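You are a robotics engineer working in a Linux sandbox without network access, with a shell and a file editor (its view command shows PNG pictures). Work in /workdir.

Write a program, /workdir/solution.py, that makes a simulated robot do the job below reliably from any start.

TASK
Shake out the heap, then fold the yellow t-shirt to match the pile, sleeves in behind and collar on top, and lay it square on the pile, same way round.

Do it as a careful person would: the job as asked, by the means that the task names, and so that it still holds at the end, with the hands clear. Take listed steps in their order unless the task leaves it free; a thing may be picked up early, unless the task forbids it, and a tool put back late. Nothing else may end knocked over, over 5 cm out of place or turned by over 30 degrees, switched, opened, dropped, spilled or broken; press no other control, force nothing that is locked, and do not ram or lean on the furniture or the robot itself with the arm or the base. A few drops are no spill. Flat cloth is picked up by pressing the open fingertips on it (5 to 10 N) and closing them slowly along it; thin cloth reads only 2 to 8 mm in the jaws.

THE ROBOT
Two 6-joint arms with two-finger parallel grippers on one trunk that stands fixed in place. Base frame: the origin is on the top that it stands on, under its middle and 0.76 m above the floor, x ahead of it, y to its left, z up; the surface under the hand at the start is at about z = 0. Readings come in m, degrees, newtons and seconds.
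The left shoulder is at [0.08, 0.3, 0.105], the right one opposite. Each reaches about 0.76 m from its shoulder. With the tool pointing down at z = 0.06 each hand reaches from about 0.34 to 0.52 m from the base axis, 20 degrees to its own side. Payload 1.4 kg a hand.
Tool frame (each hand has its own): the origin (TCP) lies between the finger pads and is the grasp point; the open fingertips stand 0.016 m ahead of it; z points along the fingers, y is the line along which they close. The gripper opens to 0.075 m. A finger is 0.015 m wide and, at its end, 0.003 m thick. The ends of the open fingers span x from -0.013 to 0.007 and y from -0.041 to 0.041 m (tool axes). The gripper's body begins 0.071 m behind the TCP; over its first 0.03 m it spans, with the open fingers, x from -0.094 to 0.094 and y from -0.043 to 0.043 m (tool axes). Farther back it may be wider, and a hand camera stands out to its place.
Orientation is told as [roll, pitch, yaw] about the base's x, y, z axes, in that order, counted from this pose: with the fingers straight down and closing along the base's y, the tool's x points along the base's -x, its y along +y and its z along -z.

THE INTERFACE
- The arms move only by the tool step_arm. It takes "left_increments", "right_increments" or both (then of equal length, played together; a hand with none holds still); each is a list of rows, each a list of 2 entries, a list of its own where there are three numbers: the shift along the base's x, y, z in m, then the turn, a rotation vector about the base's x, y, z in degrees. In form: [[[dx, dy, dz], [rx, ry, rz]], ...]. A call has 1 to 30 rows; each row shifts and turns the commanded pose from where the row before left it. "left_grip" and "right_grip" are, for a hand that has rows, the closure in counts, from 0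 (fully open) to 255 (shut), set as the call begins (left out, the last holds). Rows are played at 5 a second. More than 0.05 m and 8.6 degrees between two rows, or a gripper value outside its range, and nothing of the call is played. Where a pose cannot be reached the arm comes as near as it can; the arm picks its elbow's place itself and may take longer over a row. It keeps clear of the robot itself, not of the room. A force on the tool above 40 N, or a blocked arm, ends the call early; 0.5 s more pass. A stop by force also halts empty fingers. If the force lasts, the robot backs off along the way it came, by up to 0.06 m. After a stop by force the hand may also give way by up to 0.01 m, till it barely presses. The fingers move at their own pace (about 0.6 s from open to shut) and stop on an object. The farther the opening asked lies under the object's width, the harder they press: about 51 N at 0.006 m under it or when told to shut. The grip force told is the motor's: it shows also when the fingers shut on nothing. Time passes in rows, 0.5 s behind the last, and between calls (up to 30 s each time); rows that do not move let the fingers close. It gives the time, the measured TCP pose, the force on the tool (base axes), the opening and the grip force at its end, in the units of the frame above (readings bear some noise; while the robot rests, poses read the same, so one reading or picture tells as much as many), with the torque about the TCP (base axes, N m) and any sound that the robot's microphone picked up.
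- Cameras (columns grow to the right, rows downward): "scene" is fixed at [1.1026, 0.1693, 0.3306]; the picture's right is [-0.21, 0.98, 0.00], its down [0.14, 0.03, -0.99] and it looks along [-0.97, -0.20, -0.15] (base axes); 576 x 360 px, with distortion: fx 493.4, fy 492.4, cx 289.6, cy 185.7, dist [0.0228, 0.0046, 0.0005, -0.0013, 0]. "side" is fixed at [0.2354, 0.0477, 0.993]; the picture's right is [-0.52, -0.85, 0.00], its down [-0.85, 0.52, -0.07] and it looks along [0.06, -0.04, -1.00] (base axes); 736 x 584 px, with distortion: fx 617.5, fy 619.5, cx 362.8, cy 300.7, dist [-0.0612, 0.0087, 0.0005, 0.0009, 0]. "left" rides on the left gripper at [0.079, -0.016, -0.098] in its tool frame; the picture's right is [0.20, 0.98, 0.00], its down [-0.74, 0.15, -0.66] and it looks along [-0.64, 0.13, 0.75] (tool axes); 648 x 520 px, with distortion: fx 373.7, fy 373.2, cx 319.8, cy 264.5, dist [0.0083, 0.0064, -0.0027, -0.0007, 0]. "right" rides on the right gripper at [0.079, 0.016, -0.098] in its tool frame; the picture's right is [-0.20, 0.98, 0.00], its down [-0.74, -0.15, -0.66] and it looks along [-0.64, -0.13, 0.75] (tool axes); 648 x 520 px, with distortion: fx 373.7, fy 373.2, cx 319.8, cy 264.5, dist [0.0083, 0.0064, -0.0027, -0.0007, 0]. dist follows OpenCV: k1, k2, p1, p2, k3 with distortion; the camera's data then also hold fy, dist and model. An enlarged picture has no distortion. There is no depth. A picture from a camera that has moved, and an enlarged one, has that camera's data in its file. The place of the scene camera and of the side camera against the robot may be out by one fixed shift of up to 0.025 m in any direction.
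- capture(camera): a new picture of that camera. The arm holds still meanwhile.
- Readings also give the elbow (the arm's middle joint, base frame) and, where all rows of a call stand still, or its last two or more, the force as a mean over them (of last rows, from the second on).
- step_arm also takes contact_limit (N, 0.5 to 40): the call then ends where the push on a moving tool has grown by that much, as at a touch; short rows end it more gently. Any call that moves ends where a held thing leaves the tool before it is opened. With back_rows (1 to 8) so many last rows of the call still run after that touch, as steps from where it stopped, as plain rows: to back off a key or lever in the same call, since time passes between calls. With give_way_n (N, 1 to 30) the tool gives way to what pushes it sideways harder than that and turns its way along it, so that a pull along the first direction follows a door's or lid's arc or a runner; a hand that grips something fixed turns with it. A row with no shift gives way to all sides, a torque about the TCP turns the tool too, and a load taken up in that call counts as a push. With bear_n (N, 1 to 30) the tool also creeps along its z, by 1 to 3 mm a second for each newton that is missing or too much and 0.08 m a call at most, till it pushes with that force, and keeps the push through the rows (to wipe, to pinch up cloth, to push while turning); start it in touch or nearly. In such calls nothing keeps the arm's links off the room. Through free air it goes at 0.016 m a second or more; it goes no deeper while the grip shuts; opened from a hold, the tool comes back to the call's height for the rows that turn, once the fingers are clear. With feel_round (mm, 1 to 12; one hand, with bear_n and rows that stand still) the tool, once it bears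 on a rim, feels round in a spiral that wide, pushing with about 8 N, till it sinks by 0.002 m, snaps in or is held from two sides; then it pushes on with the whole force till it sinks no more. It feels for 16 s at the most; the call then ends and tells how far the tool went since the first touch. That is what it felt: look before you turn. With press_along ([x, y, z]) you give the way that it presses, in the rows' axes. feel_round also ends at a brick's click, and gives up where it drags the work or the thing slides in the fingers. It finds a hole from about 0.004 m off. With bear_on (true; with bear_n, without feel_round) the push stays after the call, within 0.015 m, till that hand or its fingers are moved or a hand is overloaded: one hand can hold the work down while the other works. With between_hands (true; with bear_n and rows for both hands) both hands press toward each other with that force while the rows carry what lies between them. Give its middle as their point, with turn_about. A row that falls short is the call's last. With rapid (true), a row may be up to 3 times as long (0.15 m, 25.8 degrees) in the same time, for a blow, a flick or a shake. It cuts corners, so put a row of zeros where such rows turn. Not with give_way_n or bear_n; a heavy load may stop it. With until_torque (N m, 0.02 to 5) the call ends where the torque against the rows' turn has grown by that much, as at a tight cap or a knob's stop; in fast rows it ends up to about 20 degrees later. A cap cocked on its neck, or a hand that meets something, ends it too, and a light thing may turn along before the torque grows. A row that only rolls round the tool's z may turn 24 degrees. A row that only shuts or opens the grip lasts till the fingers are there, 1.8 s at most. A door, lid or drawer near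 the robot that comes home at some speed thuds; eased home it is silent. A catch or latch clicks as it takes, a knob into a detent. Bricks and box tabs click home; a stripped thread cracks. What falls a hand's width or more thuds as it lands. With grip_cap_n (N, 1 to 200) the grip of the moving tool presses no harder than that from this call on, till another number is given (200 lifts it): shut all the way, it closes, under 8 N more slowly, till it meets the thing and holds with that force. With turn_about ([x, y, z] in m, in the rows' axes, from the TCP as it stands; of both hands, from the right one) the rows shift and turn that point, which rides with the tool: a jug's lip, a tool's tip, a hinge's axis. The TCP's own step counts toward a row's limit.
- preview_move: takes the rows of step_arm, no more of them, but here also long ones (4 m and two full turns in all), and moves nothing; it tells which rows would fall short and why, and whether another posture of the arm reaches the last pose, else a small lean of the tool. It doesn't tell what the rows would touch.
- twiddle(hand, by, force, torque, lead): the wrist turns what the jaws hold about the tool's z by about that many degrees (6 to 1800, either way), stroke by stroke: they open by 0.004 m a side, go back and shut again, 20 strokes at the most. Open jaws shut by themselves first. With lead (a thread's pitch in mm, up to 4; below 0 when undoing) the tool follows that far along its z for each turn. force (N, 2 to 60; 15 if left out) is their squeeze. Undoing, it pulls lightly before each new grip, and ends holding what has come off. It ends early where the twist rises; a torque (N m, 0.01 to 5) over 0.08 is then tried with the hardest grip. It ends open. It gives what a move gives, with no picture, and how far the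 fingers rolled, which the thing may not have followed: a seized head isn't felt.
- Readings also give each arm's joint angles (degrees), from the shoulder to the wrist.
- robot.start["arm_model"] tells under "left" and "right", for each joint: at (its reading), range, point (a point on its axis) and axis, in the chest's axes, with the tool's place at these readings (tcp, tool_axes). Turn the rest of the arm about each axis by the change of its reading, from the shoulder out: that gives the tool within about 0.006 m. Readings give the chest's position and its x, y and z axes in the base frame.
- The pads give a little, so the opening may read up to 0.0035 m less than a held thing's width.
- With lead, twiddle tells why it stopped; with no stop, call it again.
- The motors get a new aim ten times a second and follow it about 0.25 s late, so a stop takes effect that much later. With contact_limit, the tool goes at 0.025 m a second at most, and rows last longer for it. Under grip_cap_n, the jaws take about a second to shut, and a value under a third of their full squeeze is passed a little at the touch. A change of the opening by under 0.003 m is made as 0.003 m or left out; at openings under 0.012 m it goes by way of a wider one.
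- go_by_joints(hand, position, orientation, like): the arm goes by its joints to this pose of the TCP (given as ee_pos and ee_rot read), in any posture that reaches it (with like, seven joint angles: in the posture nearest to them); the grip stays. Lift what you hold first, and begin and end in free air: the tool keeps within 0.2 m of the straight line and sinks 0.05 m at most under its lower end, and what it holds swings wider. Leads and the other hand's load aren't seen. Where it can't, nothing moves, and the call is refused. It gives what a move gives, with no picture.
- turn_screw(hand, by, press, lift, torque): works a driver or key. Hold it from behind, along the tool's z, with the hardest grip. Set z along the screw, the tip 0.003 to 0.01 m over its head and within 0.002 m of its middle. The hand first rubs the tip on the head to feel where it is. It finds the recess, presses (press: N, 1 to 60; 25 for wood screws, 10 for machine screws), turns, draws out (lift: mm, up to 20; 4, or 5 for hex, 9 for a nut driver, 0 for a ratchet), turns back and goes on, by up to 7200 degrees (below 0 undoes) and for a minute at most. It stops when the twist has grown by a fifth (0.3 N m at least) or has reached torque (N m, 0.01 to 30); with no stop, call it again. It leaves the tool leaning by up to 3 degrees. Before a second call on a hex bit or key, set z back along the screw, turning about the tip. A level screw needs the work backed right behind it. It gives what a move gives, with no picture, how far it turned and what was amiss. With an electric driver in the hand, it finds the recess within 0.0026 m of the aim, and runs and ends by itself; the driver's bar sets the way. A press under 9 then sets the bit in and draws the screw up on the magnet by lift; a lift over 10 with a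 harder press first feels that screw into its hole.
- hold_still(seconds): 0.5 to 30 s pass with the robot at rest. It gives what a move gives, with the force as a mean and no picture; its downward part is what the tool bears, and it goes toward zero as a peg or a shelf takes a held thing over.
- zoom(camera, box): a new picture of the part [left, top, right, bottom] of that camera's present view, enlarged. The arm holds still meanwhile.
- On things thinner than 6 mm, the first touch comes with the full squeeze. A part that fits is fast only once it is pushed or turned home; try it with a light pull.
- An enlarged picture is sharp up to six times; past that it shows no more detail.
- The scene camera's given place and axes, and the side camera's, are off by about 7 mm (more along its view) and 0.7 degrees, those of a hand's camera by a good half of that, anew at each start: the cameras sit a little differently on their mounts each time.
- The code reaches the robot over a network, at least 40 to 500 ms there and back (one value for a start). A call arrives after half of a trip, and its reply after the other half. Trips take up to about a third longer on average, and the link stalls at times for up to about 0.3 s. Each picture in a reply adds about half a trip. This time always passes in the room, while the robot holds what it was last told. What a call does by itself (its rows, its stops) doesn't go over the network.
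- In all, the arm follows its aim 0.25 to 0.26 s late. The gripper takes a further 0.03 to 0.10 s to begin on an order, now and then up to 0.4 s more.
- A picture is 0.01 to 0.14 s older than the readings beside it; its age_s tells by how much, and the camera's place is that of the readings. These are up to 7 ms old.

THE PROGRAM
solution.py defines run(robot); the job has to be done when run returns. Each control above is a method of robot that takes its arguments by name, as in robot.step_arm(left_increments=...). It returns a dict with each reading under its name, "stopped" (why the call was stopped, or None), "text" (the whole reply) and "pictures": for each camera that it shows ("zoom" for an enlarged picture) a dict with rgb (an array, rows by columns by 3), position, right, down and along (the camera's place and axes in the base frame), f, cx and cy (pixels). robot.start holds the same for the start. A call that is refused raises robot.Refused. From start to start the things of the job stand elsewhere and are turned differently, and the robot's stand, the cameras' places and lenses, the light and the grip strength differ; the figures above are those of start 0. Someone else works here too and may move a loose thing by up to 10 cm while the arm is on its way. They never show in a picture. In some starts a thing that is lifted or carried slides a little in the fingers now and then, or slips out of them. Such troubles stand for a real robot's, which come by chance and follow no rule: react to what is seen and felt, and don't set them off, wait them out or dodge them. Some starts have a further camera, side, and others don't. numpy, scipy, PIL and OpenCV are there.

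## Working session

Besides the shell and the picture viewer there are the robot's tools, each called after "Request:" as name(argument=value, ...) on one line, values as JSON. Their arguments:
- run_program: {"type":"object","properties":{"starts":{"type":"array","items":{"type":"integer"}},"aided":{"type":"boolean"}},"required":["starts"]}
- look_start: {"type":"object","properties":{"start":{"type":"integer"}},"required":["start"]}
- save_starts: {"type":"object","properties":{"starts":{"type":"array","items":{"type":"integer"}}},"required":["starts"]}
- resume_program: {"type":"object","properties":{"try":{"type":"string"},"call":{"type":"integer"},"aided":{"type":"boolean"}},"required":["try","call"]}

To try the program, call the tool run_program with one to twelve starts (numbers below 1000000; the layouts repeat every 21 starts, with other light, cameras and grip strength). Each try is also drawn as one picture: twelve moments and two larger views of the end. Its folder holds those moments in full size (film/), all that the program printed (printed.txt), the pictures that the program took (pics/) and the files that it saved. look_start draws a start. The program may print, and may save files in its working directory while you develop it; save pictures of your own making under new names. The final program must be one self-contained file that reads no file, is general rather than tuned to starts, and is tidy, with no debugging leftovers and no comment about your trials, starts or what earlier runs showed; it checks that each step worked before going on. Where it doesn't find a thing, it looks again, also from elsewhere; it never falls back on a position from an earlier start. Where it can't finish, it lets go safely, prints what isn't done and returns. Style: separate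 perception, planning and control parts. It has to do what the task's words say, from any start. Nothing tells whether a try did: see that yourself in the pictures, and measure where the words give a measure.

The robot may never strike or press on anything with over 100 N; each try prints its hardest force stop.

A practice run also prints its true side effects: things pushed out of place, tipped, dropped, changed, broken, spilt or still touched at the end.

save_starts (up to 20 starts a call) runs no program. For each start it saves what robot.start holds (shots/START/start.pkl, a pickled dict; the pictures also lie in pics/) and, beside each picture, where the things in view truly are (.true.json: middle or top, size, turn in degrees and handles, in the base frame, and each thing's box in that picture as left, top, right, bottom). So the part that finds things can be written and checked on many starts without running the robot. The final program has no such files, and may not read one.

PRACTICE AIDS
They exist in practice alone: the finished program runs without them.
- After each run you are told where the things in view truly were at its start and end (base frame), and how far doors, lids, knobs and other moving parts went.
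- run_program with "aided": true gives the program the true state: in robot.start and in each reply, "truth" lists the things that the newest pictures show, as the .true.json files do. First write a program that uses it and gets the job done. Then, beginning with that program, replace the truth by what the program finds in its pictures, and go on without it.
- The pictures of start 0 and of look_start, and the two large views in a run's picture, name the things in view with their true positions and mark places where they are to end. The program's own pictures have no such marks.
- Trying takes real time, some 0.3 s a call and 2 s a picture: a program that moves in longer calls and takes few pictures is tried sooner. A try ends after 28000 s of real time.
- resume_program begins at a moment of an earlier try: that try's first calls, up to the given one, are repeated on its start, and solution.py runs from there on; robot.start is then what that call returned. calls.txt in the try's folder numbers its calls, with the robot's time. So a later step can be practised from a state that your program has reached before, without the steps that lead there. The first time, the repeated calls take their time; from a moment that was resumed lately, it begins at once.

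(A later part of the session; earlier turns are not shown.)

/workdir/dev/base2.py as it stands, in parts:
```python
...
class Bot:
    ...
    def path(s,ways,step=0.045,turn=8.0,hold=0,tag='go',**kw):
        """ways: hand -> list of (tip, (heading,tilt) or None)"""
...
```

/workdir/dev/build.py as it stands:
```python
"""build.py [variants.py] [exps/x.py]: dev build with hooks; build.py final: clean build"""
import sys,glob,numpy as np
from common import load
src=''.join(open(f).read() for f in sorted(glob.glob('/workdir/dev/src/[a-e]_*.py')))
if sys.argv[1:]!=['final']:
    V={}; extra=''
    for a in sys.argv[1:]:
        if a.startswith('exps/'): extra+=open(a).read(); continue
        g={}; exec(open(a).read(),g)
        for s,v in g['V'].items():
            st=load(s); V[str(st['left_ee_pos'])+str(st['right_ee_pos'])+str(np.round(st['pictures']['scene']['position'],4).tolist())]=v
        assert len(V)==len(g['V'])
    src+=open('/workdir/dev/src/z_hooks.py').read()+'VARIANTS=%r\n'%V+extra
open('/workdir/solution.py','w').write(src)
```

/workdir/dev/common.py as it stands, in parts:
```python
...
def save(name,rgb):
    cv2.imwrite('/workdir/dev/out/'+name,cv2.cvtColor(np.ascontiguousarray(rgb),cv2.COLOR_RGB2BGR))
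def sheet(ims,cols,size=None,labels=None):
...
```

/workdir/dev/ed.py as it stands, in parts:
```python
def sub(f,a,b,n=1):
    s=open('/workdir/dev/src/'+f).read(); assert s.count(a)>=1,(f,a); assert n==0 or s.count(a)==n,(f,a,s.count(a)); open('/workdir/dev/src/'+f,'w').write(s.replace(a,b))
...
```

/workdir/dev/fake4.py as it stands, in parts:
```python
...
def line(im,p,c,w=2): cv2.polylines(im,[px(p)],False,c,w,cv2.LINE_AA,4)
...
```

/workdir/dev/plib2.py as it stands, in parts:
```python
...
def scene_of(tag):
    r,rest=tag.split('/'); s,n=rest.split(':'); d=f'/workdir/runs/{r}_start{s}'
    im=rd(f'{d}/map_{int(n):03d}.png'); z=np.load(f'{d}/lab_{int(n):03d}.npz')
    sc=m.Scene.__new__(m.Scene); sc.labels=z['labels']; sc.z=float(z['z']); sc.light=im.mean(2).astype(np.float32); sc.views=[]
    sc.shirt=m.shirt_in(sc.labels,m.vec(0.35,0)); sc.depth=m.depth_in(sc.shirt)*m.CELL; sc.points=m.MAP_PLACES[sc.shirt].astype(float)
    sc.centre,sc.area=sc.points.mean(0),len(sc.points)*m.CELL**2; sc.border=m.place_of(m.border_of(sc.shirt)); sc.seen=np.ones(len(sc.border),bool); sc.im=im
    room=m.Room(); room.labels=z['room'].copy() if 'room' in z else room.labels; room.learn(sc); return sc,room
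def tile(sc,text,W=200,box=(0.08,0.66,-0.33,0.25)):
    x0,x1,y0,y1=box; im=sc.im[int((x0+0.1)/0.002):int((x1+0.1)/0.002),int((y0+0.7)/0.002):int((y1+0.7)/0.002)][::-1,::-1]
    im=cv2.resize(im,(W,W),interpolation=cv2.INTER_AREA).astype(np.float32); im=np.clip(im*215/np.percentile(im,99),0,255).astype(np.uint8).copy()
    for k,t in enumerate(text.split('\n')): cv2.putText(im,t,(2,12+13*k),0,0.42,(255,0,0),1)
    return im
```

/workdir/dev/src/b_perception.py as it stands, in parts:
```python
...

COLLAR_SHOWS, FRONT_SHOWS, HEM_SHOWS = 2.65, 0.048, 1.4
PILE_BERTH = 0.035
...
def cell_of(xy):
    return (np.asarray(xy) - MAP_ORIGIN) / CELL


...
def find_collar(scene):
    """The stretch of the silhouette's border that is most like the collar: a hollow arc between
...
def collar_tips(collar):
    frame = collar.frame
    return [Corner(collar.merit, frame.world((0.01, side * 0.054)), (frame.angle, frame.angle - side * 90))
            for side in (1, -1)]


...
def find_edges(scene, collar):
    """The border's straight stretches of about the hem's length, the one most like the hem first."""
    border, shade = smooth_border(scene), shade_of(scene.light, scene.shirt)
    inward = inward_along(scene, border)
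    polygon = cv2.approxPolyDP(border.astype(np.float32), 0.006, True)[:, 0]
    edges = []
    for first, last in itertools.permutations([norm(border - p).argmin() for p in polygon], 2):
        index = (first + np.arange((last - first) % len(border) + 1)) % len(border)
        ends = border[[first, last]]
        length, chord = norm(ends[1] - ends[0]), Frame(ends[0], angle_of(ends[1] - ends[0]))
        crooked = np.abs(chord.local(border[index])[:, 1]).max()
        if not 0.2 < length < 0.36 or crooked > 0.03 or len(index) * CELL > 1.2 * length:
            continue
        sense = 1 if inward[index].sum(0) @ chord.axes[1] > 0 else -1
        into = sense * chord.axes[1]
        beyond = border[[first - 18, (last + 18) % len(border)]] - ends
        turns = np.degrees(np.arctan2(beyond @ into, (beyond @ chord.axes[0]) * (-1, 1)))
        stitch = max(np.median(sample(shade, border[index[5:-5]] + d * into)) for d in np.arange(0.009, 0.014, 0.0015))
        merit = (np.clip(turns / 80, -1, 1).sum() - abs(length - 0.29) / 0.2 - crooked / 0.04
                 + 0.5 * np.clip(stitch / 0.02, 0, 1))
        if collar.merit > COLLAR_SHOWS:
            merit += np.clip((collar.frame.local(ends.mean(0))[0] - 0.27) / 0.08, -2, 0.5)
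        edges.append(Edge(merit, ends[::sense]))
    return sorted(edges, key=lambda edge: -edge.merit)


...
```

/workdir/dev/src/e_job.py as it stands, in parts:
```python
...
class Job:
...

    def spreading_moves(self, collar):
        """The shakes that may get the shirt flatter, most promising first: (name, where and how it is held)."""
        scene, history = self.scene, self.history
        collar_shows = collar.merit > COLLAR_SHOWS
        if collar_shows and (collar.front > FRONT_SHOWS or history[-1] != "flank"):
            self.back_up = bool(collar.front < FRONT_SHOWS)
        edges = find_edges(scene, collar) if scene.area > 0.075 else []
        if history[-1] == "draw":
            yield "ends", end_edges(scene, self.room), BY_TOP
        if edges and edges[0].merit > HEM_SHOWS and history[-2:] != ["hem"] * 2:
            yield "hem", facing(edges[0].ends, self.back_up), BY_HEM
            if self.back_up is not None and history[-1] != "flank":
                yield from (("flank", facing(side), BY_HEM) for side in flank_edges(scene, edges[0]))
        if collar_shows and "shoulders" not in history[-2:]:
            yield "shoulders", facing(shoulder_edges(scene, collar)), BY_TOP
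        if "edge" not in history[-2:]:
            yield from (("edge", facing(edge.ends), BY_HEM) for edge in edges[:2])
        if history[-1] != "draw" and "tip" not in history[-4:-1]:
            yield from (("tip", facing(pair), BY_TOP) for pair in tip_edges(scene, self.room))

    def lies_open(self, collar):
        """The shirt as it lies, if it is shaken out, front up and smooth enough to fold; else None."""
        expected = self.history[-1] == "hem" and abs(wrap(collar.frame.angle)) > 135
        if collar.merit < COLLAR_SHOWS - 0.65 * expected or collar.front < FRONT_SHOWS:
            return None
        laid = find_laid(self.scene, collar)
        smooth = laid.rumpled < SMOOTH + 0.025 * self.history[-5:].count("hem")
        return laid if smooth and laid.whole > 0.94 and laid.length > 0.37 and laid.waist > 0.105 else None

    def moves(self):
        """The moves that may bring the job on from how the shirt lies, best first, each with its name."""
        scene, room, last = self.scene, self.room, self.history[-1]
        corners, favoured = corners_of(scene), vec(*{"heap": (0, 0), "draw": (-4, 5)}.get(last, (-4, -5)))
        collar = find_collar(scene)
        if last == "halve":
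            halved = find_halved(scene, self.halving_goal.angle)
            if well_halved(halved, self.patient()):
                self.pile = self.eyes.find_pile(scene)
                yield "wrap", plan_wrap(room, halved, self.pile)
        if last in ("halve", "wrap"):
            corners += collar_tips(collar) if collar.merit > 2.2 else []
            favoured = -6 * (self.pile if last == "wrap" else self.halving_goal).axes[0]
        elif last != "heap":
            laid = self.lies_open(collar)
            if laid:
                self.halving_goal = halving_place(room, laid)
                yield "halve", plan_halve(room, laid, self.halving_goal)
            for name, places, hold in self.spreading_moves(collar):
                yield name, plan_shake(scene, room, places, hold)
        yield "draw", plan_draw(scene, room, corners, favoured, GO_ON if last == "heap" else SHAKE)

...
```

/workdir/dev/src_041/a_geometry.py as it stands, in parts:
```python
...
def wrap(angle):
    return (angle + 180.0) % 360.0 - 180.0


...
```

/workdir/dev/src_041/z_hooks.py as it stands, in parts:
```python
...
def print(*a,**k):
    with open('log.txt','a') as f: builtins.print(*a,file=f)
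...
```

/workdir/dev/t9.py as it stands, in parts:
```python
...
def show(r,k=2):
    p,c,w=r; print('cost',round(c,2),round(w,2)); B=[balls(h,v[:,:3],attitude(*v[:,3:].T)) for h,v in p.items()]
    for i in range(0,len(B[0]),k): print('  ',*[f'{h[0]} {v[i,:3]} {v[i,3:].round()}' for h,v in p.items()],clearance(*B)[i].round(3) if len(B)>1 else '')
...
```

```bash
cd /workdir/dev; cat src/z_hooks.py; cat t45.py; cat ed.py; cat fake4.py
```

```text
# ---- development hooks (not part of the final program)
import builtins, time as _time, os as _os, pickle as _pickle, traceback as _tb
def print(*a,**k):
    with open('log.txt','a') as f: builtins.print(*a,file=f)
def _r(x,n=3):
    if isinstance(x,Frame): return (_r(x.origin),round(wrap(x.angle),1))
    if isinstance(x,np.ndarray): return np.round(x,n).tolist()
    if isinstance(x,dict): return {k:_r(v,n) for k,v in x.items()}
    if isinstance(x,(tuple,list)): return [_r(v,n) for v in x]
    if isinstance(x,(float,np.floating)): return round(float(x),4)
    return x
class _Spy:
    def __init__(s,robot): s.r=robot; s.start=robot.start; s.Refused=robot.Refused; s.n=0; s.t0=_time.time(); s.truth={}; s.t=0
    def __getattr__(s,k): return getattr(s.r,k)
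    def capture(s,camera):
        r=s.r.capture(camera=camera); s.n+=1
        for t in r.get('truth') or []: s.truth[t['name']]=t
        print('[%d] pic %s'%(s.n,camera)); return r
    def step_arm(s,**k):
        l=s.r.step_arm(**k); s.n+=1; s.t=l['time_s']
        names=[f.name for f in _tb.extract_stack()]; tag=[n for n in names if n in('park','hover','pinch','carry','shake','release','peer','stroke','push')]
        o='[%d] %-7s t=%.1f w=%.0f'%(s.n,tag[-1] if tag else '',l['time_s'],_time.time()-s.t0)
        for h in HANDS:
            if h+'_increments' in k:
                R=Rotation.from_euler('xyz',l[h+'_ee_rot'],degrees=True).as_matrix()@DOWN
                o+=' |%s%d %s %s F%s g%s'%(h[0],len(k[h+'_increments']),_r(np.array(l[h+'_ee_pos'])+R@TIP),[round(v) for v in l[h+'_ee_rot']],[round(v) for v in l[h+'_wrist_force']],l[h+'_grip_width'])
        extra=[x for x in l['text'].split('\n') if x and not x.startswith(('time_s','left_','right_','chest','left joints','right joints','stops so far'))]
        print(o.replace(', ',','),('## '+str(extra)[:400]) if extra else '',('STOPPED '+str(l['stopped'])) if l['stopped'] else ''); return l
def _watch(name,show):
    f=globals()[name]
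    def g(*a,**k):
        r=f(*a,**k); print('   ',name,str(show(r,a)).replace(', ',',')); return r
    globals()[name]=g
def _mv(name):
    f=globals()[name]
    def g(*a,**k):
        t=_time.process_time(); r=f(*a,**k); m=r if r is None or isinstance(r,Move) else r[0]
        print(('    MOVE' if m else '    none'),name[5:]+('-hem' if a[-1] is BY_HEM else ''),'  cpu %.1f'%(_time.process_time()-t),m and str({h[0]:_r(p[[GRIP,RELEASE]],2) for h,p in m.paths.items()}).replace(', ',','))
        return r
    globals()[name]=g
for _n in list(globals()):
    if _n.startswith("plan_") and _n!='plan_pair': _mv(_n)
    elif _n.startswith('find_') and _n not in('find_folded','find_edges','find_neck','find_overhangs') or _n in('offset_seen','roomiest','untidiness','worst_of','corrected'): _watch(_n,lambda r,a:_r(r))
_watch('find_edges',lambda r,a:_r(r[:2]))
_watch('find_overhangs',lambda r,a:[np.nan_to_num(np.round(np.array(x)*1000),nan=99).astype(int).tolist() for x in r])
_watch('suited',lambda r,a:(list(r[0]),_r(r[1])))
_look=Eyes.look
def _look2(self,*a,**k):
    sc=_look(self,*a,**k); spy=self.robot; y=spy.truth.get('yellow t-shirt')
    print('    LOOK %d views %d area %.4f centre %s shift %s'%(spy.n,len(sc.views),sc.area,_r(sc.centre),_r(self.shift)), y and 'TRUTH c %s top %s open %s neck %s own %s'%(y['centre'],y['top_z'],y['lies_open'],y['neck'],y['own_corners']))
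    im=np.zeros(MAP_SHAPE+(3,),np.uint8); best=np.zeros(MAP_SHAPE)
    for v in sc.views:
        m=np.where(v.laid(v.labels,sc.z)==UNSEEN,0,v.steepness()+(v.name=='side')); b=m>best
        im[b]=v.laid(v.rgb,sc.z,True)[b]; best[b]=m[b]
    cv2.imwrite('map_%03d.png'%spy.n,im[...,::-1]); np.savez_compressed('lab_%03d.npz'%spy.n,labels=sc.labels,z=sc.z,room=self.room.labels)
    if spy.t>MAX_T: raise Unfinished('dev time limit')
    return sc
Eyes.look=_look2
_rel=Arms.release
def _rel2(self,hands,*a):
    spy=self.robot
    if PRE_SIDE and 'side' in spy.start['pictures']:
        v=View('side',spy.capture('side')['pictures']['side']); cv2.imwrite('pre_%03d.png'%spy.n,v.laid(v.rgb,CLOTH_Z,True)[...,::-1])
    if PRE_SCENE: spy.capture('scene')
    return _rel(self,hands,*a)
Arms.release=_rel2
_shk=Arms.shake
def _shk2(self,hands):
    r=_shk(self,hands)
    if PRE_SCENE: self.robot.capture('scene')
    return r
Arms.shake=_shk2
_cry=Arms.carry
def _cry2(self,paths):
    r=_cry(self,paths)
    if PRE_SCENE and 0.13<next(iter(paths.values()))[-1][2]<ALOFT_MAX:
        self.robot.capture('scene'); y=self.robot.truth.get('yellow t-shirt'); print('    ALOFT',y and (y['own_corners'],y['neck']))
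    return r
Arms.carry=_cry2
ALOFT_MAX=0.3; PRE_SCENE=True; PRE_SIDE=False
MAX_T=300
_run=run
def run(robot):
    robot.start.setdefault('pictures',{})
    key='scene' in robot.start['pictures'] and str(robot.start['left_ee_pos'])+str(robot.start['right_ee_pos'])+str(np.round(robot.start['pictures']['scene']['position'],4).tolist())
    v=VARIANTS.get(key,{}); globals().update({k:eval(x) if isinstance(x,str) else x for k,x in v.items()}); print('variant',v,_os.getcwd())
    spy=_Spy(robot)
    try: _run(spy)
    except Exception: print(_tb.format_exc())
    for cam in ('scene',): spy.capture(cam)
    print('END',_r({k:{a:b for a,b in t.items() if a!='box'} for k,t in spy.truth.items() if 'shirt' in k}))
"""t45.py tag:history,...: what the job would do next in a saved scene"""
from plib2 import *
import sys
ims=[]
for a in sys.argv[1:]:
    tag,hist=a.split('='); sc,room=scene_of(tag); r,rest=tag.split('/'); s,n=rest.split(':'); d=f'../runs/{r}_start{s}'
    room.labels=np.load(f'{d}/lab_{int(n):03d}.npz')['room']; room._measure()
    j=m.Job.__new__(m.Job); j.scene=sc; j.room=room; j.history=hist.split(','); j.back_up=None; j.patient=lambda:True
    for l in open(d+'/log.txt'):
        if l.strip().startswith('find_pile ['): j.pile=m.Frame(*eval(l.split('find_pile')[1])[0])
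        if 'find_halved' in l: j.halving_goal=m.Frame(*eval(l.split('find_halved')[1])[0])
    if j.history[-1]=='halve': m.well_halved=lambda *a:False
    tried=[]
    for name,mv in j.moves():
        tried.append(name if mv else f'({name})')
        if mv: break
    if mv:
        for h,p in mv.paths.items():
            for sg in (1,-1):
                q=p[2,:2]+sg*mv.opening/2*m.unit(p[2,3]+90); cv2.circle(sc.im,tuple(np.round(m.cell_of(q))[::-1].astype(int).tolist()),3,(255,0,0) if h=='left' else (0,0,255),-1)
    print(tag,tried,mv and (mv.flips,[round(p[2,4]) for p in mv.paths.values()]),j.back_up); c=sc.centre
    ims.append(tile(sc,tag+'\n'+' '.join(tried),228,(max(c[0]-0.3,-0.1),max(c[0]-0.3,-0.1)+0.6,c[1]-0.3,c[1]+0.3)))
save('m.png',sheet(ims,7))
def sub(f,a,b,n=1):
    s=open('/workdir/dev/src/'+f).read(); assert s.count(a)>=1,(f,a); assert n==0 or s.count(a)==n,(f,a,s.count(a)); open('/workdir/dev/src/'+f,'w').write(s.replace(a,b))
def cut(f,a,b,new):
    s=open('/workdir/dev/src/'+f).read(); i=s.index(a); j=s.index(b,i) if b else len(s); open('/workdir/dev/src/'+f,'w').write(s[:i]+new+s[j:])
G,P,C,D,J,Z='a_geometry.py','b_perception.py','c_planning.py','d_control.py','e_job.py','z_hooks.py'
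"""stand-in: kinematic arms (every row checked) and a drawn cloth.  fake3.py STARTS [noside] [K=V ...]"""
import sys,os,importlib.util,numpy as np,cv2
sys.path.insert(0,'/workdir/dev')
from common import *
from layouts import layout
A=np.array
def module():
    sp=importlib.util.spec_from_file_location('sol','/workdir/solution.py'); m=importlib.util.module_from_spec(sp); sp.loader.exec_module(m); return m
m=module(); RES=0.0015; ORG=A([-0.3,-0.9]); SH=(900,1200)
def px(p): return np.round(((A(p)-ORG)/RES)[...,::-1]*16).astype(np.int32)
def fill(im,p,c): cv2.fillPoly(im,[px(p)],c,cv2.LINE_8,4)
def line(im,p,c,w=2): cv2.polylines(im,[px(p)],False,c,w,cv2.LINE_AA,4)
YEL=(185,140,35,255); DARK=(160,120,30,255); an=np.radians(np.linspace(-80,80,30))
FRONT=np.c_[0.06*np.cos(an),0.062*np.sin(an)]; SEAM=m.mirrored(m.TOP_EDGE[:3])+(0.012,0)
def move(im,F0,F1,flip=1):
    src=A([[0,0],[0.1,0],[0,0.1]]); M=cv2.getAffineTransform(np.float32(px(F0.world(src))/16),np.float32(px(F1.world(src*(flip,1)))/16))
    return cv2.warpAffine(im,M,SH[::-1],flags=cv2.INTER_NEAREST)
GRID=np.moveaxis(np.indices(SH),0,-1)*RES+ORG
class F:
    class Refused(Exception): pass
    def __init__(s,n,side=True):
        s.start=load(n); s.st=dict(s.start,text='',stopped=None); s.bad=[]; s.path=None; s.z=0.004; s.acts=[]
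        if not side: s.start['pictures'].pop('side')
        tp,T=layout(n%21); tp=layout(0)[0]+0.02 if tp is None else tp; s.bg=np.zeros(SH+(4,),np.uint8); s.bg[:]=(150,125,95,255); fill(s.bg,tp,(160,162,168,255))
        b=T.get('folded blue t-shirt') or dict(centre=[0.75,0.02],yaw=169); s.pf=m.Frame(m.Frame(b['centre'][:2],b['yaw']-90).world((-0.1115,0)),b['yaw']-90)
        s.pile=np.zeros_like(s.bg); fill(s.pile,s.pf.world(m.FOLDED_OUTLINE),(70,115,160,255)); line(s.pile,s.pf.world(FRONT),(58,98,138,255),5)
        p=load(n)['pictures']['side']; uv=project(p,np.dstack([GRID,np.full(SH,0.004)])).astype(np.float32)
        ye=(cv2.remap(m.classify(p['rgb']),uv[...,0],uv[...,1],cv2.INTER_NEAREST)==m.SHIRT)&(m.norm(GRID-T['yellow t-shirt']['centre'][:2])<0.17)
        s.cloth=np.zeros_like(s.bg); s.cloth[m.closed(ye,3)]=YEL
    def pose(s,h,st=None):
        st=st or s.st; R=m.Rotation.from_euler('xyz',st[h+'_ee_rot'],degrees=True).as_matrix()@m.DOWN; return A(st[h+'_ee_pos'])+R@m.TIP,R
    def preview_move(s,**k): return {'text':'every row is in reach'}
    def step_arm(s,**k):
        f=3 if k.get('rapid') else 1; was=getattr(s,'bore',False); s.bore='bear_n' in k; st=dict(s.st); lens=set(); notes=[]; hands=[h for h in m.HANDS if h+'_increments' in k]
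        if s.path and any(k.get(h+'_grip',255)<250 for h in hands): s.act(s.path); s.path=None
        for h in hands:
            rows=k[h+'_increments']; assert 1<=len(rows)<=30; lens.add(len(rows))
            p=A(st[h+'_ee_pos']); R=s.pose(h)[1]; q0=m.joints_for(h,p+R@m.TIP,R)[0]
            if 'bear_n' in k and h+'_grip' not in k: p=p-A([0,0,0.001])
            for i,(d,w) in enumerate(rows):
                assert np.linalg.norm(d)<=0.05*f and np.linalg.norm(w)<=8.6*f,(d,w)
                p=p+d; R=m.Rotation.from_rotvec(w,degrees=True).as_matrix()@R; tip=p+R@m.TIP; q,mg=m.joints_for(h,tip,R)
                crowd=m.strain(h,tip,R)-max(4-mg,0)
                if mg<-1.5 or np.abs(q-q0).max()>24*min(f,1.7) or crowd>(4 if tip[2]<0.16 else 14): notes.append('%s row %d %s margin %.0f jump %.0f crowd %.0f'%(h[0],i,tip.round(2),mg,np.abs(q-q0).max(),crowd))
                q0=q
                if s.path is not None and h in s.path: s.path[h].append(tip)
            st[h+'_ee_pos']=p.round(4).tolist(); st[h+'_ee_rot']=m.Rotation.from_matrix(R@m.DOWN.T).as_euler('xyz',degrees=True).round(2).tolist()
            if h+'_grip' in k: st[h+'_grip_width']=round(max(0.004*was,0.075*(1-k[h+'_grip']/255)),4)
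        if was and any(k.get(h+'_grip')==255 for h in hands): s.path={h:[s.pose(h,st)[0]] for h in hands}; s.y0=m.angle_of(s.pose(hands[0],st)[1][:2,1])
        assert len(lens)==1
        st['time_s']+=lens.pop()*0.2+0.8; st['text']=' '.join(notes[:1]+notes[1:][-1:]); s.st=st
        if notes: s.bad.append((len(s.acts),len(notes),notes[len(notes)//2]))
        return st
    def act(s,path):
        P=np.mean([A(v) for v in path.values()],0); top=P[:,2].max(); a,b=P[0,:2],P[-1,:2]; back=m.angle_of(P[-6,:2]-b) if len(P)>6 else 0
        span=m.norm(path['left'][0]-path['right'][0]) if len(path)==2 else 0
        def package(G):
            s.G=G; s.cloth[:]=0; fill(s.cloth,G.world(m.FOLDED_OUTLINE),YEL); line(s.cloth,G.world(FRONT),DARK,5); line(s.cloth,G.world(SEAM),DARK)
        if top>0.42 and len(path)==1:
            s.acts.append('draw'); s.G=G=m.Frame(m.Frame(b,back).world((0.215,0.085)),back-90); s.cloth[:]=0
            fill(s.cloth,G.world(m.mirrored(m.TOP_EDGE+[(0.09,0.23),(0.16,0.2),(0.16,0)])),YEL); line(s.cloth,G.world(SEAM),DARK)
        elif span and getattr(s,'flat',0) and s.z<0.008 and not(top>0.42 and (b[0]>0.52 or b[0]<0.2)):
            d0,d1=[path['left'][i]-path['right'][i] for i in (0,-1)]; turn=m.wrap(m.angle_of(d1)-m.angle_of(d0)); G=m.Frame((0,0),s.G.angle+turn)
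            s.G=G=m.Frame(b-G.world(s.G.local(a)-((0.012,0) if top<0.42 else 0)),G.angle); s.cloth[:]=0; s.z=0.009; O=m.SHIRT_OUTLINE.copy(); O[:,1]=O[:,1].clip(-0.21,0.21); O[:,0]=O[:,0].clip(0,0.226)
            fill(s.cloth,G.world(O),YEL); fill(s.cloth,G.world(m.mirrored([(0.012,0.153),(0.22,0.16)])),YEL); line(s.cloth,G.world(SEAM),DARK); line(s.cloth,G.world(FRONT),(140,105,25,255),5)
            s.acts.append(('double' if top>0.42 else 'halve')+str((G.origin.round(3).tolist(),round(m.wrap(G.angle)))))
        elif top>0.42 and b[0]>0.4:
            s.acts.append('smooth'); s.cloth[:]=0; s.G=G=m.Frame(m.Frame(b,back).world((-0.045,0)),back); s.z=0.004
            O=m.SHIRT_OUTLINE.copy(); O[:,1]=O[:,1].clip(-0.19,0.19); fill(s.cloth,G.world(O),YEL); line(s.cloth,G.world(SEAM),DARK); line(s.cloth,G.world(FRONT),(140,105,25,255),5)
            s.acts.append(str((G.origin.round(2).tolist(),round(m.wrap(G.angle)))))
        elif top>0.42:
            hem=m.norm(a-s.G.origin)>0.3 and s.acts[-1]!='draw'; s.acts.append('hem' if hem else 'shake'); s.cloth[:]=0
            s.G=G=m.Frame(m.Frame(b,back).world((0.425,0)),back+180) if hem else m.Frame(m.Frame(b,back).world((-0.05,0)),back)
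            O=m.SHIRT_OUTLINE.copy(); O[:,1]=O[:,1].clip(-0.19,0.19); O[:,0]=O[:,0].clip(0,0.435 if hem else 1)
            fill(s.cloth,G.world(O),YEL); line(s.cloth,G.world(SEAM),DARK); s.acts.append(str((G.origin.round(2).tolist(),round(m.wrap(G.angle)))))
            s.flat=hem
            if hem: line(s.cloth,G.world(FRONT),(140,105,25,255),5)
        elif span>0.25:
            s.acts.append('tuck'); t=s.G.local(a)[1]; s.cloth[s.G.local(GRID)[...,1]*np.sign(t)>abs(t)+0.006]=0
            G=m.Frame(s.G.origin+b-a,s.G.angle); s.cloth=move(s.cloth,s.G,G); s.G=G
        elif span:
            d0,d1=[path['left'][i]-path['right'][i] for i in (0,-1)]; turn=m.wrap(m.angle_of(d1)-m.angle_of(d0)); halved=s.z>0.008
            G=m.Frame((0,0),s.G.angle+turn); package(m.Frame(b-G.world(s.G.local(a)*(1,0.7))+m.vec(*eval(os.environ.get('ERR','0,0'))),G.angle)); s.z=0.064 if P[-1,2]>0.045 else 0.013
            s.acts.append(('carry' if halved else 'halve')+str(((s.pf.local(s.G.world((0.1115,0)))-(0.1115,0)).round(3).tolist(),round(m.wrap(s.G.angle-s.pf.angle))) if s.z>0.04 else (s.G.origin.round(2).tolist(),round(m.wrap(s.G.angle)))))
        else:
            h=list(path)[0]; turn=m.wrap(m.angle_of(s.pose(h)[1][:2,1])-s.y0); G=m.Frame((0,0),s.G.angle+turn); package(m.Frame(b-G.world(s.G.local(a)),G.angle)); s.z=0.064 if P[-1,2]>0.045 else 0.013
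            s.acts.append('drag'+str((s.G.local(a*0+b).round(2).tolist(),round(turn),(s.pf.local(s.G.world((0.1115,0)))-(0.1115,0)).round(3).tolist(),round(m.wrap(s.G.angle-s.pf.angle)))))
    def zoom(s,camera,box): return dict(s.st,pictures={'zoom':dict(rgb=s.capture(camera)['pictures'][camera]['rgb'][box[1]:box[3],box[0]:box[2]])})
    def capture(s,camera):
        if s.path and len(s.path)==2 and 0.008<s.z<0.02 and s.path['left'][-1][2]<0.1 and max(p[2] for p in s.path['left'])>0.3:
            keep=(s.cloth.copy(),s.G,s.z,s.path); p=s.path; s.path=None; s.act(p); r=s.capture(camera); s.cloth,s.G,s.z,s.path=keep; s.acts[-1]='('+s.acts[-1]+')'; return r
        if camera in m.HANDS:
            sg=m.SIDE[camera]; R=s.pose(camera)[1]; ax=A([[0.20*sg,0.98,0],[-0.74,0.15*sg,-0.66],[-0.64,0.13*sg,0.75]]); U,_,V=np.linalg.svd(ax); ax=U@V@R.T
            p=dict(position=A(s.st[camera+'_ee_pos'])+R@[0.079,-0.016*sg,-0.098],right=ax[0],down=ax[1],along=ax[2],f=373.7,cx=320,cy=264); size=(648,520)
        else: p=dict(s.start['pictures'][camera],dist=None); p['fy']=p['f']; size=p['rgb'].shape[1::-1]
        X,Y=np.meshgrid(np.arange(size[0]),np.arange(size[1])); d=np.dstack([(X-p['cx'])/p['f'],(Y-p['cy'])/p['f'],np.ones(X.shape)])@A([p['right'],p['down'],p['along']])
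        out=np.zeros(size[::-1]+(3,),np.uint8); out[:]=(150,125,95)
        for z,layer in sorted([(0,s.bg),(0.038,s.pile),(s.z,s.cloth)],key=lambda l:l[0]):
            W=A(p['position'])+d*((z-p['position'][2])/np.minimum(d[...,2:],-0.01)); uv=((W[...,:2]+((0.008,-0.005) if camera=='side' else 0)-ORG)/RES).astype(np.float32)
            im=cv2.remap(layer,uv[...,1],uv[...,0],cv2.INTER_NEAREST); out[im[...,3]>0]=im[im[...,3]>0][:,:3]
        p['rgb']=out; return dict(s.st,pictures={camera:p})
if __name__=='__main__':
    for n in eval('['+sys.argv[1]+']'):
        d=f'/workdir/runs/fk_start{n}'; os.system(f'rm -rf {d}; mkdir -p {d}'); os.chdir(d); m=module(); f=F(n,'noside' not in sys.argv)
        for kv in sys.argv[2:]:
            if '=' in kv: setattr(m,kv.split('=')[0],eval(kv.split('=')[1])); m.VARIANTS={}
        m.run(f); log=open('log.txt').read()
        print(n,'t=%.0f'%f.st['time_s'],' '.join(f.acts),[l for l in log.split('\n') if 'Not done' in l or 'Error' in l])
        for b in f.bad[:4]: print('      ',b)
```

```bash
cd /workdir/dev; cat plib2.py; ls ../runs | tail -14; grep -h "LOOK" ../runs/042_start3/log.txt ../runs/042_start18/log.txt | cut -c1-90; cat > t46.py <<'E'
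from plib2 import *
import sys
ims=[]
for tag in sys.argv[1:]:
    sc,room=scene_of(tag); col=m.find_collar(sc); es=m.find_edges(sc,col)
    print(tag,'collar',round(col.merit,2),round(col.front,3),np.round(col.frame.origin,2),round(col.frame.angle),[(round(e.merit,2),np.round(e.ends,2).tolist()) for e in es[:4]])
    for k,e in enumerate(es[:3][::-1]):
        cv2.line(sc.im,*[tuple(np.round(m.cell_of(q))[::-1].astype(int).tolist()) for q in e.ends],[(0,0,255),(0,255,0),(255,0,0)][k+3-len(es[:3])],1)
    c=sc.centre; ims.append(tile(sc,tag,400,(max(c[0]-0.3,-0.1),max(c[0]-0.3,-0.1)+0.6,c[1]-0.3,c[1]+0.3)))
save('m.png',sheet(ims,4))
E
```

```text
import sys,glob,re,types; sys.path.insert(0,'/workdir')
from common import *
import solution as m
def scene_of(tag):
    r,rest=tag.split('/'); s,n=rest.split(':'); d=f'/workdir/runs/{r}_start{s}'
    im=rd(f'{d}/map_{int(n):03d}.png'); z=np.load(f'{d}/lab_{int(n):03d}.npz')
    sc=m.Scene.__new__(m.Scene); sc.labels=z['labels']; sc.z=float(z['z']); sc.light=im.mean(2).astype(np.float32); sc.views=[]
    sc.shirt=m.shirt_in(sc.labels,m.vec(0.35,0)); sc.depth=m.depth_in(sc.shirt)*m.CELL; sc.points=m.MAP_PLACES[sc.shirt].astype(float)
    sc.centre,sc.area=sc.points.mean(0),len(sc.points)*m.CELL**2; sc.border=m.place_of(m.border_of(sc.shirt)); sc.seen=np.ones(len(sc.border),bool); sc.im=im
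    room=m.Room(); room.labels=z['room'].copy() if 'room' in z else room.labels; room.learn(sc); return sc,room
def tile(sc,text,W=200,box=(0.08,0.66,-0.33,0.25)):
    x0,x1,y0,y1=box; im=sc.im[int((x0+0.1)/0.002):int((x1+0.1)/0.002),int((y0+0.7)/0.002):int((y1+0.7)/0.002)][::-1,::-1]
    im=cv2.resize(im,(W,W),interpolation=cv2.INTER_AREA).astype(np.float32); im=np.clip(im*215/np.percentile(im,99),0,255).astype(np.uint8).copy()
    for k,t in enumerate(text.split('\n')): cv2.putText(im,t,(2,12+13*k),0,0.42,(255,0,0),1)
    return im
fk_start2
fk_start20
fk_start24
fk_start27
fk_start29
fk_start3
fk_start35
fk_start37
fk_start4
fk_start5
fk_start6
fk_start7
fk_start8
fk_start9
    LOOK 4 views 1 area 0.0261 centre [0.354, -0.065] shift [0.0, 0.0] TRUTH c [0.361, -0.
    LOOK 15 views 1 area 0.0683 centre [0.292, -0.048] shift [0.004, 0.007] TRUTH c [0.311
    LOOK 29 views 1 area 0.1313 centre [0.268, 0.01] shift [0.004, 0.01] TRUTH c [0.258, 0
    LOOK 43 views 1 area 0.1088 centre [0.312, -0.044] shift [0.005, 0.013] TRUTH c [0.326
    LOOK 56 views 1 area 0.0721 centre [0.352, -0.057] shift [0.005, 0.015] TRUTH c [0.351
    LOOK 67 views 1 area 0.0634 centre [0.298, 0.009] shift [0.005, 0.015] TRUTH c [0.294,
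    LOOK 80 views 1 area 0.0693 centre [0.262, -0.093] shift [0.006, 0.015] TRUTH c [0.25,
    LOOK 4 views 1 area 0.0257 centre [0.339, -0.005] shift [0.0, 0.0] TRUTH c [0.346, -0.
    LOOK 15 views 1 area 0.0341 centre [0.327, 0.026] shift [0.003, 0.002] TRUTH c [0.328,
    LOOK 29 views 1 area 0.1113 centre [0.299, -0.022] shift [0.006, 0.001] TRUTH c [0.271
    LOOK 42 views 1 area 0.1087 centre [0.31, -0.007] shift [0.008, 0.002] TRUTH c [0.28, 
    LOOK 56 views 1 area 0.1129 centre [0.323, -0.019] shift [0.008, 0.002] TRUTH c [0.331
    LOOK 69 views 1 area 0.0718 centre [0.366, -0.003] shift [0.008, 0.002] TRUTH c [0.363
    LOOK 100 views 3 area 0.0389 centre [0.431, -0.301] shift [0.008, 0.002] TRUTH c [0.43
```

```bash
cd /workdir/dev; python3 build.py final; python3 t46.py 042/3:29 042/3:43 042/18:29 042/18:42; ls ../runs | grep -E "^0(39|40|41|42)" | tr '\n' ' '
```

```text
042/3:29 collar 3.26 0.025 [0.08 0.11] -29 [(np.float64(2.44), [[0.34, -0.21], [0.52, 0.03]]), (np.float64(0.31), [[0.52, 0.03], [0.31, 0.16]]), (np.float64(-0.77), [[0.16, -0.11], [0.34, -0.21]]), (np.float64(-0.84), [[0.15, -0.11], [0.34, -0.21]])]
042/3:43 collar 2.6 0.077 [ 0.52 -0.09] 174 [(np.float64(1.72), [[0.46, 0.09], [0.19, 0.16]]), (np.float64(1.61), [[0.19, 0.16], [0.1, -0.12]]), (np.float64(1.41), [[0.19, 0.14], [0.1, -0.12]]), (np.float64(1.09), [[0.1, -0.12], [0.39, -0.24]])]
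042/18:29 collar 2.96 0.091 [ 0.13 -0.07] 0 [(np.float64(2.03), [[0.51, -0.06], [0.39, 0.2]]), (np.float64(1.49), [[0.51, -0.06], [0.36, 0.19]]), (np.float64(1.29), [[0.24, -0.27], [0.51, -0.06]]), (np.float64(0.18), [[0.3, -0.19], [0.51, -0.06]])]
042/18:42 collar 1.75 0.03 [ 0.5  -0.03] -155 [(np.float64(1.61), [[0.52, -0.07], [0.42, 0.19]]), (np.float64(1.53), [[0.51, -0.08], [0.42, 0.19]]), (np.float64(1.37), [[0.25, -0.2], [0.52, -0.07]]), (np.float64(1.36), [[0.25, -0.2], [0.51, -0.08]])]
039_start10 039_start12 039_start15 039_start17 039_start19 039_start2 039_start29 039_start37 039_start4 039_start5 039_start6 039_start7 040_start0 040_start10 040_start12 040_start17 040_start2 040_start29 040_start3 040_start35 040_start37 040_start5 040_start6 040_start9 042_start0 042_start1 042_start12 042_start18 042_start24 042_start3 042_start35 042_start45 042_start56 042_start6 042_start8 042_start9 
```

View /workdir/dev/out/m.png

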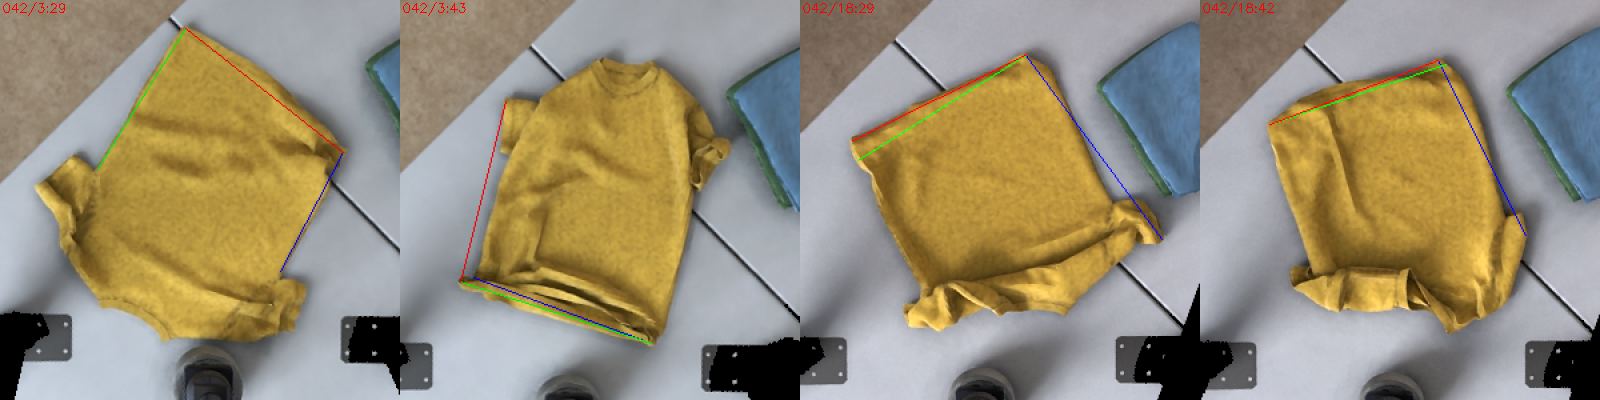

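```bash
cd /workdir/dev; cat > /tmp/e.py <<'E'
from ed import *
sub(J,'''        scene, history = self.scene, self.history
        collar_shows = collar.merit > COLLAR_SHOWS
        if collar_shows and (collar.front > FRONT_SHOWS or history[-1] != "flank"):
''','''        scene, history = self.scene, self.history
        if collar and (collar.front > FRONT_SHOWS or history[-1] != "flank"):
''')
sub(J,'''        if collar_shows and "shoulders"''','''        if collar and "shoulders"''')
sub(J,'''        expected = self.history[-1] == "hem" and abs(wrap(collar.frame.angle)) > 135
        if collar.merit < COLLAR_SHOWS - 0.65 * expected or collar.front < FRONT_SHOWS:
            return None
''','''        if collar is None or collar.front < FRONT_SHOWS:
            return None
''')
sub(J,'''    def spreading_moves(self, collar):''','''    def collar(self):
        """The collar, if it shows. Less is asked of it where the last move should have brought it to light."""
        collar, last = find_collar(self.scene), self.history[-1]
        expected = last in ("halve", "wrap") or last == "hem" and abs(wrap(collar.frame.angle)) > 135
        return collar if collar.merit > (COLLAR_LIKELY if expected else COLLAR_SHOWS) else None

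    def spreading_moves(self, collar):''')
sub(J,'''        collar = find_collar(scene)
        if last == "halve":''','''        collar = self.collar()
        if last == "halve":''')
sub(J,'''collar_tips(collar) if collar.merit > 2.2 else []''','''collar_tips(collar) if collar else []''')
sub(P,'''COLLAR_SHOWS, FRONT_SHOWS, HEM_SHOWS = 2.65, 0.048, 1.4''','''COLLAR_SHOWS, COLLAR_LIKELY, FRONT_SHOWS, HEM_SHOWS = 2.65, 2.1, 0.048, 1.4''')
sub(P,'''        if collar.merit > COLLAR_SHOWS:
            merit +=''','''        if collar:
            merit +=''')
sub(P,'''the one most like the hem first."""''','''the one most like the hem first.
    The collar is None if it does not show."""''')
E
PYTHONPATH=. python3 /tmp/e.py; python3 build.py final; python3 t45.py 042/3:43=heap,draw,ends,hem 042/18:42=heap,draw,ends,hem 042/18:29=heap,draw,ends 042/3:29=heap,draw,ends 042/1:43=heap,draw,ends,hem; grep -E "MOVE|none" ../runs/042_start18/log.txt | cut -c1-60
```

```text
042/3:43 ['hem'] (False, [14, -1]) False
042/18:42 ['hem'] (True, [7, 23]) None
042/18:29 ['(hem)', 'flank'] (True, [-25, 7]) False
042/3:29 ['hem'] (True, [-11, 12]) True
042/1:43 ['(hem)', 'flank'] (True, [20, -10]) True
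    MOVE draw   cpu 0.7 {'r': [[0.26,0.05,0.0,-8.53,23.34,-0
    MOVE shake   cpu 1.1 {'l': [[0.28,0.15,0.0,5.49,4.03,-0.
    none shake-hem   cpu 0.0 None
    MOVE shake   cpu 2.2 {'l': [[0.13,0.05,0.0,17.9,0.01,-0.
    MOVE shake-hem   cpu 2.4 {'l': [[0.42,0.16,0.0,-60.19,6.
    MOVE halve   cpu 1.7 {'l': [[0.29,0.1,0.0,81.54,-13.94,-
    MOVE wrap   cpu 3.0 {'l': [[0.25,-0.03,0.0,-41.59,39.18,
```

```bash
cd /workdir/dev; python3 build.py exps/w3.py; (time python3 fake4.py "0,1,3,8,14,18,2,5,56") 2>&1 | cut -c1-260; (python3 fake4.py "0,3,8,2" noside) 2>&1 | cut -c1-260; rm -f log.txt
```

```text
0 t=138 draw shake ([0.15, 0.08], -30) hem ([0.56, -0.09], 165) halve([0.446, -0.101], 143) (carry([-0.013, 0.013], -1)) (carry([-0.013, 0.013], -1)) (carry([-0.003, 0.004], -1)) (carry([-0.003, 0.004], -1)) carry([-0.003, 0.004], -1) []
1 t=158 draw shake ([0.11, 0.07], -27) hem ([0.54, -0.15], 159) halve([0.436, -0.151], 143) (carry([-0.009, 0.01], 0)) (carry([-0.009, 0.01], 0)) (carry([-0.001, 0.01], 0)) (carry([-0.001, 0.01], 0)) carry([-0.001, 0.01], 0) []
       (1, 1, 'l row 10 [0.57 0.04 0.25] margin 4 jump 25 crowd 0')
3 t=137 draw shake ([0.13, 0.09], -27) hem ([0.57, -0.08], 168) halve([0.446, -0.113], 146) (carry([-0.013, 0.012], 0)) (carry([-0.013, 0.012], 0)) (carry([-0.003, 0.005], 0)) (carry([-0.003, 0.005], 0)) carry([-0.003, 0.005], 0) []
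       (0, 1, 'r row 28 [0.3  0.19 0.47] margin 31 jump 27 crowd 0')
8 t=120 draw shake ([0.18, 0.0], 0) hem ([0.6, 0.0], -180) halve([0.455, -0.081], 140) (carry([-0.009, 0.013], 1)) (carry([-0.009, 0.013], 1)) carry([-0.009, 0.013], 1) []
       (0, 1, 'r row 26 [0.32 0.2  0.47] margin 32 jump 28 crowd 0')
14 t=140 draw shake ([0.17, 0.0], 0) hem ([0.6, 0.0], -180) halve([0.456, -0.082], 140) (carry([-0.011, 0.014], 0)) (carry([-0.011, 0.014], 0)) (carry([-0.003, 0.004], 0)) (carry([-0.003, 0.004], 0)) carry([-0.003, 0.004], 0) []
       (0, 1, 'r row 27 [0.32 0.2  0.47] margin 35 jump 27 crowd 0')
       (6, 1, 'r row 27 [ 0.69 -0.03  0.08] margin 4 jump 27 crowd 0')
       (8, 1, 'r row 1 [ 0.72 -0.04  0.09] margin 5 jump 27 crowd 0')
       (8, 1, 'r row 27 [ 0.69 -0.03  0.08] margin 4 jump 27 crowd 0')
18 t=132 draw shake ([0.15, -0.09], 15) hem ([0.58, -0.04], 174) halve([0.457, -0.081], 140) (carry([-0.012, 0.013], 0)) (carry([-0.012, 0.013], 0)) (carry([-0.002, 0.003], 0)) (carry([-0.002, 0.003], 0)) carry([-0.002, 0.003], 0) []
2 t=119 draw shake ([0.17, -0.02], 3) hem ([0.6, 0.0], -180) halve([0.455, -0.103], 143) (carry([-0.006, 0.008], 0)) (carry([-0.006, 0.008], 0)) carry([-0.006, 0.008], 0) []
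       (0, 1, 'r row 24 [0.3  0.16 0.47] margin 31 jump 27 crowd 0')
5 t=123 draw shake ([0.17, -0.04], 6) hem ([0.6, 0.0], -180) halve([0.455, -0.084], 139) (carry([-0.006, 0.006], 0)) (carry([-0.006, 0.006], 0)) carry([-0.006, 0.006], 0) []
56 t=157 draw shake ([0.17, 0.0], 0) hem ([0.6, 0.0], -180) halve([0.454, -0.083], 140) (carry([-0.011, 0.009], 0)) (carry([-0.011, 0.009], 0)) (carry([-0.007, -0.008], 0)) (carry([-0.007, -0.008], 0)) carry([-0.007, -0.008], 0) []

real	1m38.666s
user	2m18.099s
sys	0m3.062s
0 t=136 draw shake ([0.14, 0.08], -27) hem ([0.56, -0.09], 165) halve([0.428, -0.099], 139) carry([-0.007, 0.01], 1) []
3 t=134 draw shake ([0.12, 0.08], -24) hem ([0.57, -0.08], 168) halve([0.441, -0.112], 142) carry([-0.007, 0.008], 0) []
8 t=139 draw shake ([0.17, 0.0], 0) hem ([0.6, 0.0], -180) halve([0.453, -0.079], 140) carry([-0.008, 0.01], 1) []
       (0, 1, 'r row 26 [0.32 0.2  0.47] margin 34 jump 25 crowd 0')
2 t=134 draw shake ([0.17, -0.05], 6) hem ([0.59, -0.04], 174) halve([0.453, -0.118], 143) carry([-0.008, 0.009], 1) []
```

```bash
cd /workdir/dev; grep -h "LOOK" ../runs/042_start18/log.txt | sed -n 3,5p; cat > t47.py <<'E'
from plib2 import *
import os
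rows=[]
for d in sorted(glob.glob('/workdir/runs/03[3-9]_start*')+glob.glob('/workdir/runs/04*_start*')):
    if not os.path.exists(d+'/log.txt'): continue
    looks=[l for l in open(d+'/log.txt') if 'LOOK' in l and 'TRUTH' in l]
    if len(looks)<3: continue
    l=looks[2]; n=int(l.split()[1]); tag=os.path.basename(d).replace('_start','/')+':%d'%n
    own=np.array(eval(l.split(' own ')[1]))
    try: sc,room=scene_of(tag)
    except Exception as e: continue
    col=m.find_collar(sc); p=own[:,:2]; area=0.5*np.sum(p[:,0]*np.roll(p[:,1],-1)-p[:,1]*np.roll(p[:,0],-1))
    print(tag,'area %.3f'%sc.area,'sign %.3f'%area,'collar %.2f front %.3f ang %d'%(col.merit,col.front,col.frame.angle))
E
python3 t47.py | awk '{printf "%s; ", $0} END {print ""}' | sed 's/area //g; s/collar //g; s/front //g; s/sign //g; s/ang //g'
```

```text
    LOOK 29 views 1 area 0.1113 centre [0.299, -0.022] shift [0.006, 0.001] TRUTH c [0.271, -0.033, 0.009] top 0.045 open 0.75 neck [0.136, -0.071, 0.009] own [[0.383, 0.191, 0.002], [0.5, -0.07, 0.003], [0.24, -0.256, 0.004], [0.131, 0.111, 0.001]]
    LOOK 42 views 1 area 0.1087 centre [0.31, -0.007] shift [0.008, 0.002] TRUTH c [0.28, -0.012, 0.009] top 0.037 open 0.73 neck [0.159, -0.055, 0.025] own [[0.404, 0.172, 0.001], [0.508, -0.073, 0.003], [0.243, -0.141, 0.001], [0.194, 0.147, 0.004]]
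    LOOK 56 views 1 area 0.1129 centre [0.323, -0.019] shift [0.008, 0.002] TRUTH c [0.331, -0.015, 0.008] top 0.05 open 0.75 neck [0.514, 0.018, 0.002] own [[0.15, 0.12, 0.018], [0.171, -0.153, 0.022], [0.477, -0.182, 0.04], [0.394, 0.127, 0.001]]
033/47:31 0.039 -0.000 2.88 0.068 -156; 034/47:28 0.034 0.000 1.65 0.018 5; 036/0:31 0.107 -0.108 2.05 0.032 -26; 036/12:32 0.118 -0.116 1.93 0.029 88; 036/13:32 0.125 -0.104 1.97 0.043 71; 036/17:32 0.110 0.051 3.26 0.071 101; 036/19:32 0.130 -0.116 2.38 0.047 -101; 036/2:32 0.123 -0.115 2.79 0.019 -28; 036/29:31 0.123 -0.124 2.02 0.022 -111; 036/3:32 0.130 -0.098 3.39 0.037 -28; 036/35:31 0.127 -0.115 3.05 0.035 -26; 036/37:31 0.071 -0.048 2.07 0.080 35; 036/4:31 0.071 -0.048 2.69 0.029 -3; 036/5:32 0.120 -0.116 2.13 0.032 23; 039/10:29 0.111 -0.104 1.81 0.007 -169; 039/12:29 0.104 -0.095 1.75 0.111 -32; 039/15:29 0.115 -0.119 2.01 0.026 117; 039/17:29 0.126 -0.108 2.32 0.008 155; 039/19:29 0.133 -0.109 3.30 0.018 2; 039/2:29 0.118 -0.106 1.90 0.015 -176; 039/29:28 0.132 -0.111 3.27 0.014 -5; 039/37:31 0.126 -0.099 2.12 0.004 -2; 039/4:28 0.134 -0.111 3.20 0.031 9; 039/5:29 0.123 -0.113 1.99 0.021 -108; 039/6:28 0.128 -0.113 2.41 0.053 30; 039/7:29 0.137 -0.118 3.28 0.013 -25; 040/0:28 0.098 -0.100 1.90 0.012 155; 040/10:29 0.121 -0.113 1.59 0.010 -178; 040/12:29 0.065 0.027 2.57 0.121 93; 040/17:29 0.102 -0.100 2.24 0.034 123; 040/2:29 0.112 -0.105 1.89 0.006 -173; 040/29:28 0.128 -0.121 2.58 0.015 -27; 040/3:29 0.111 -0.087 3.31 0.087 -27; 040/35:29 0.115 -0.107 2.22 0.028 -114; 040/37:29 0.095 -0.098 1.85 0.012 -157; 040/5:29 0.133 -0.117 3.27 0.009 2; 040/6:32 0.119 -0.113 1.86 0.015 177; 040/9:33 0.105 -0.103 1.92 0.028 -167; 042/0:28 0.090 -0.087 2.04 0.029 152; 042/1:29 0.117 -0.114 1.98 0.034 -169; 042/12:29 0.055 0.022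 2.34 0.048 78; 042/18:29 0.111 -0.095 2.96 0.091 0; 042/24:29 0.122 -0.119 1.91 0.010 -165; 042/3:29 0.131 -0.101 3.26 0.025 -28; 042/35:28 0.121 -0.122 1.91 0.009 178; 042/45:28 0.114 -0.115 1.85 0.011 147; 042/56:28 0.134 -0.122 2.92 0.006 -14; 042/6:28 0.118 -0.112 1.88 0.012 -177; 042/8:28 0.123 -0.124 1.98 0.013 -178; 042/9:33 0.110 -0.110 1.86 0.008 -177; 
```

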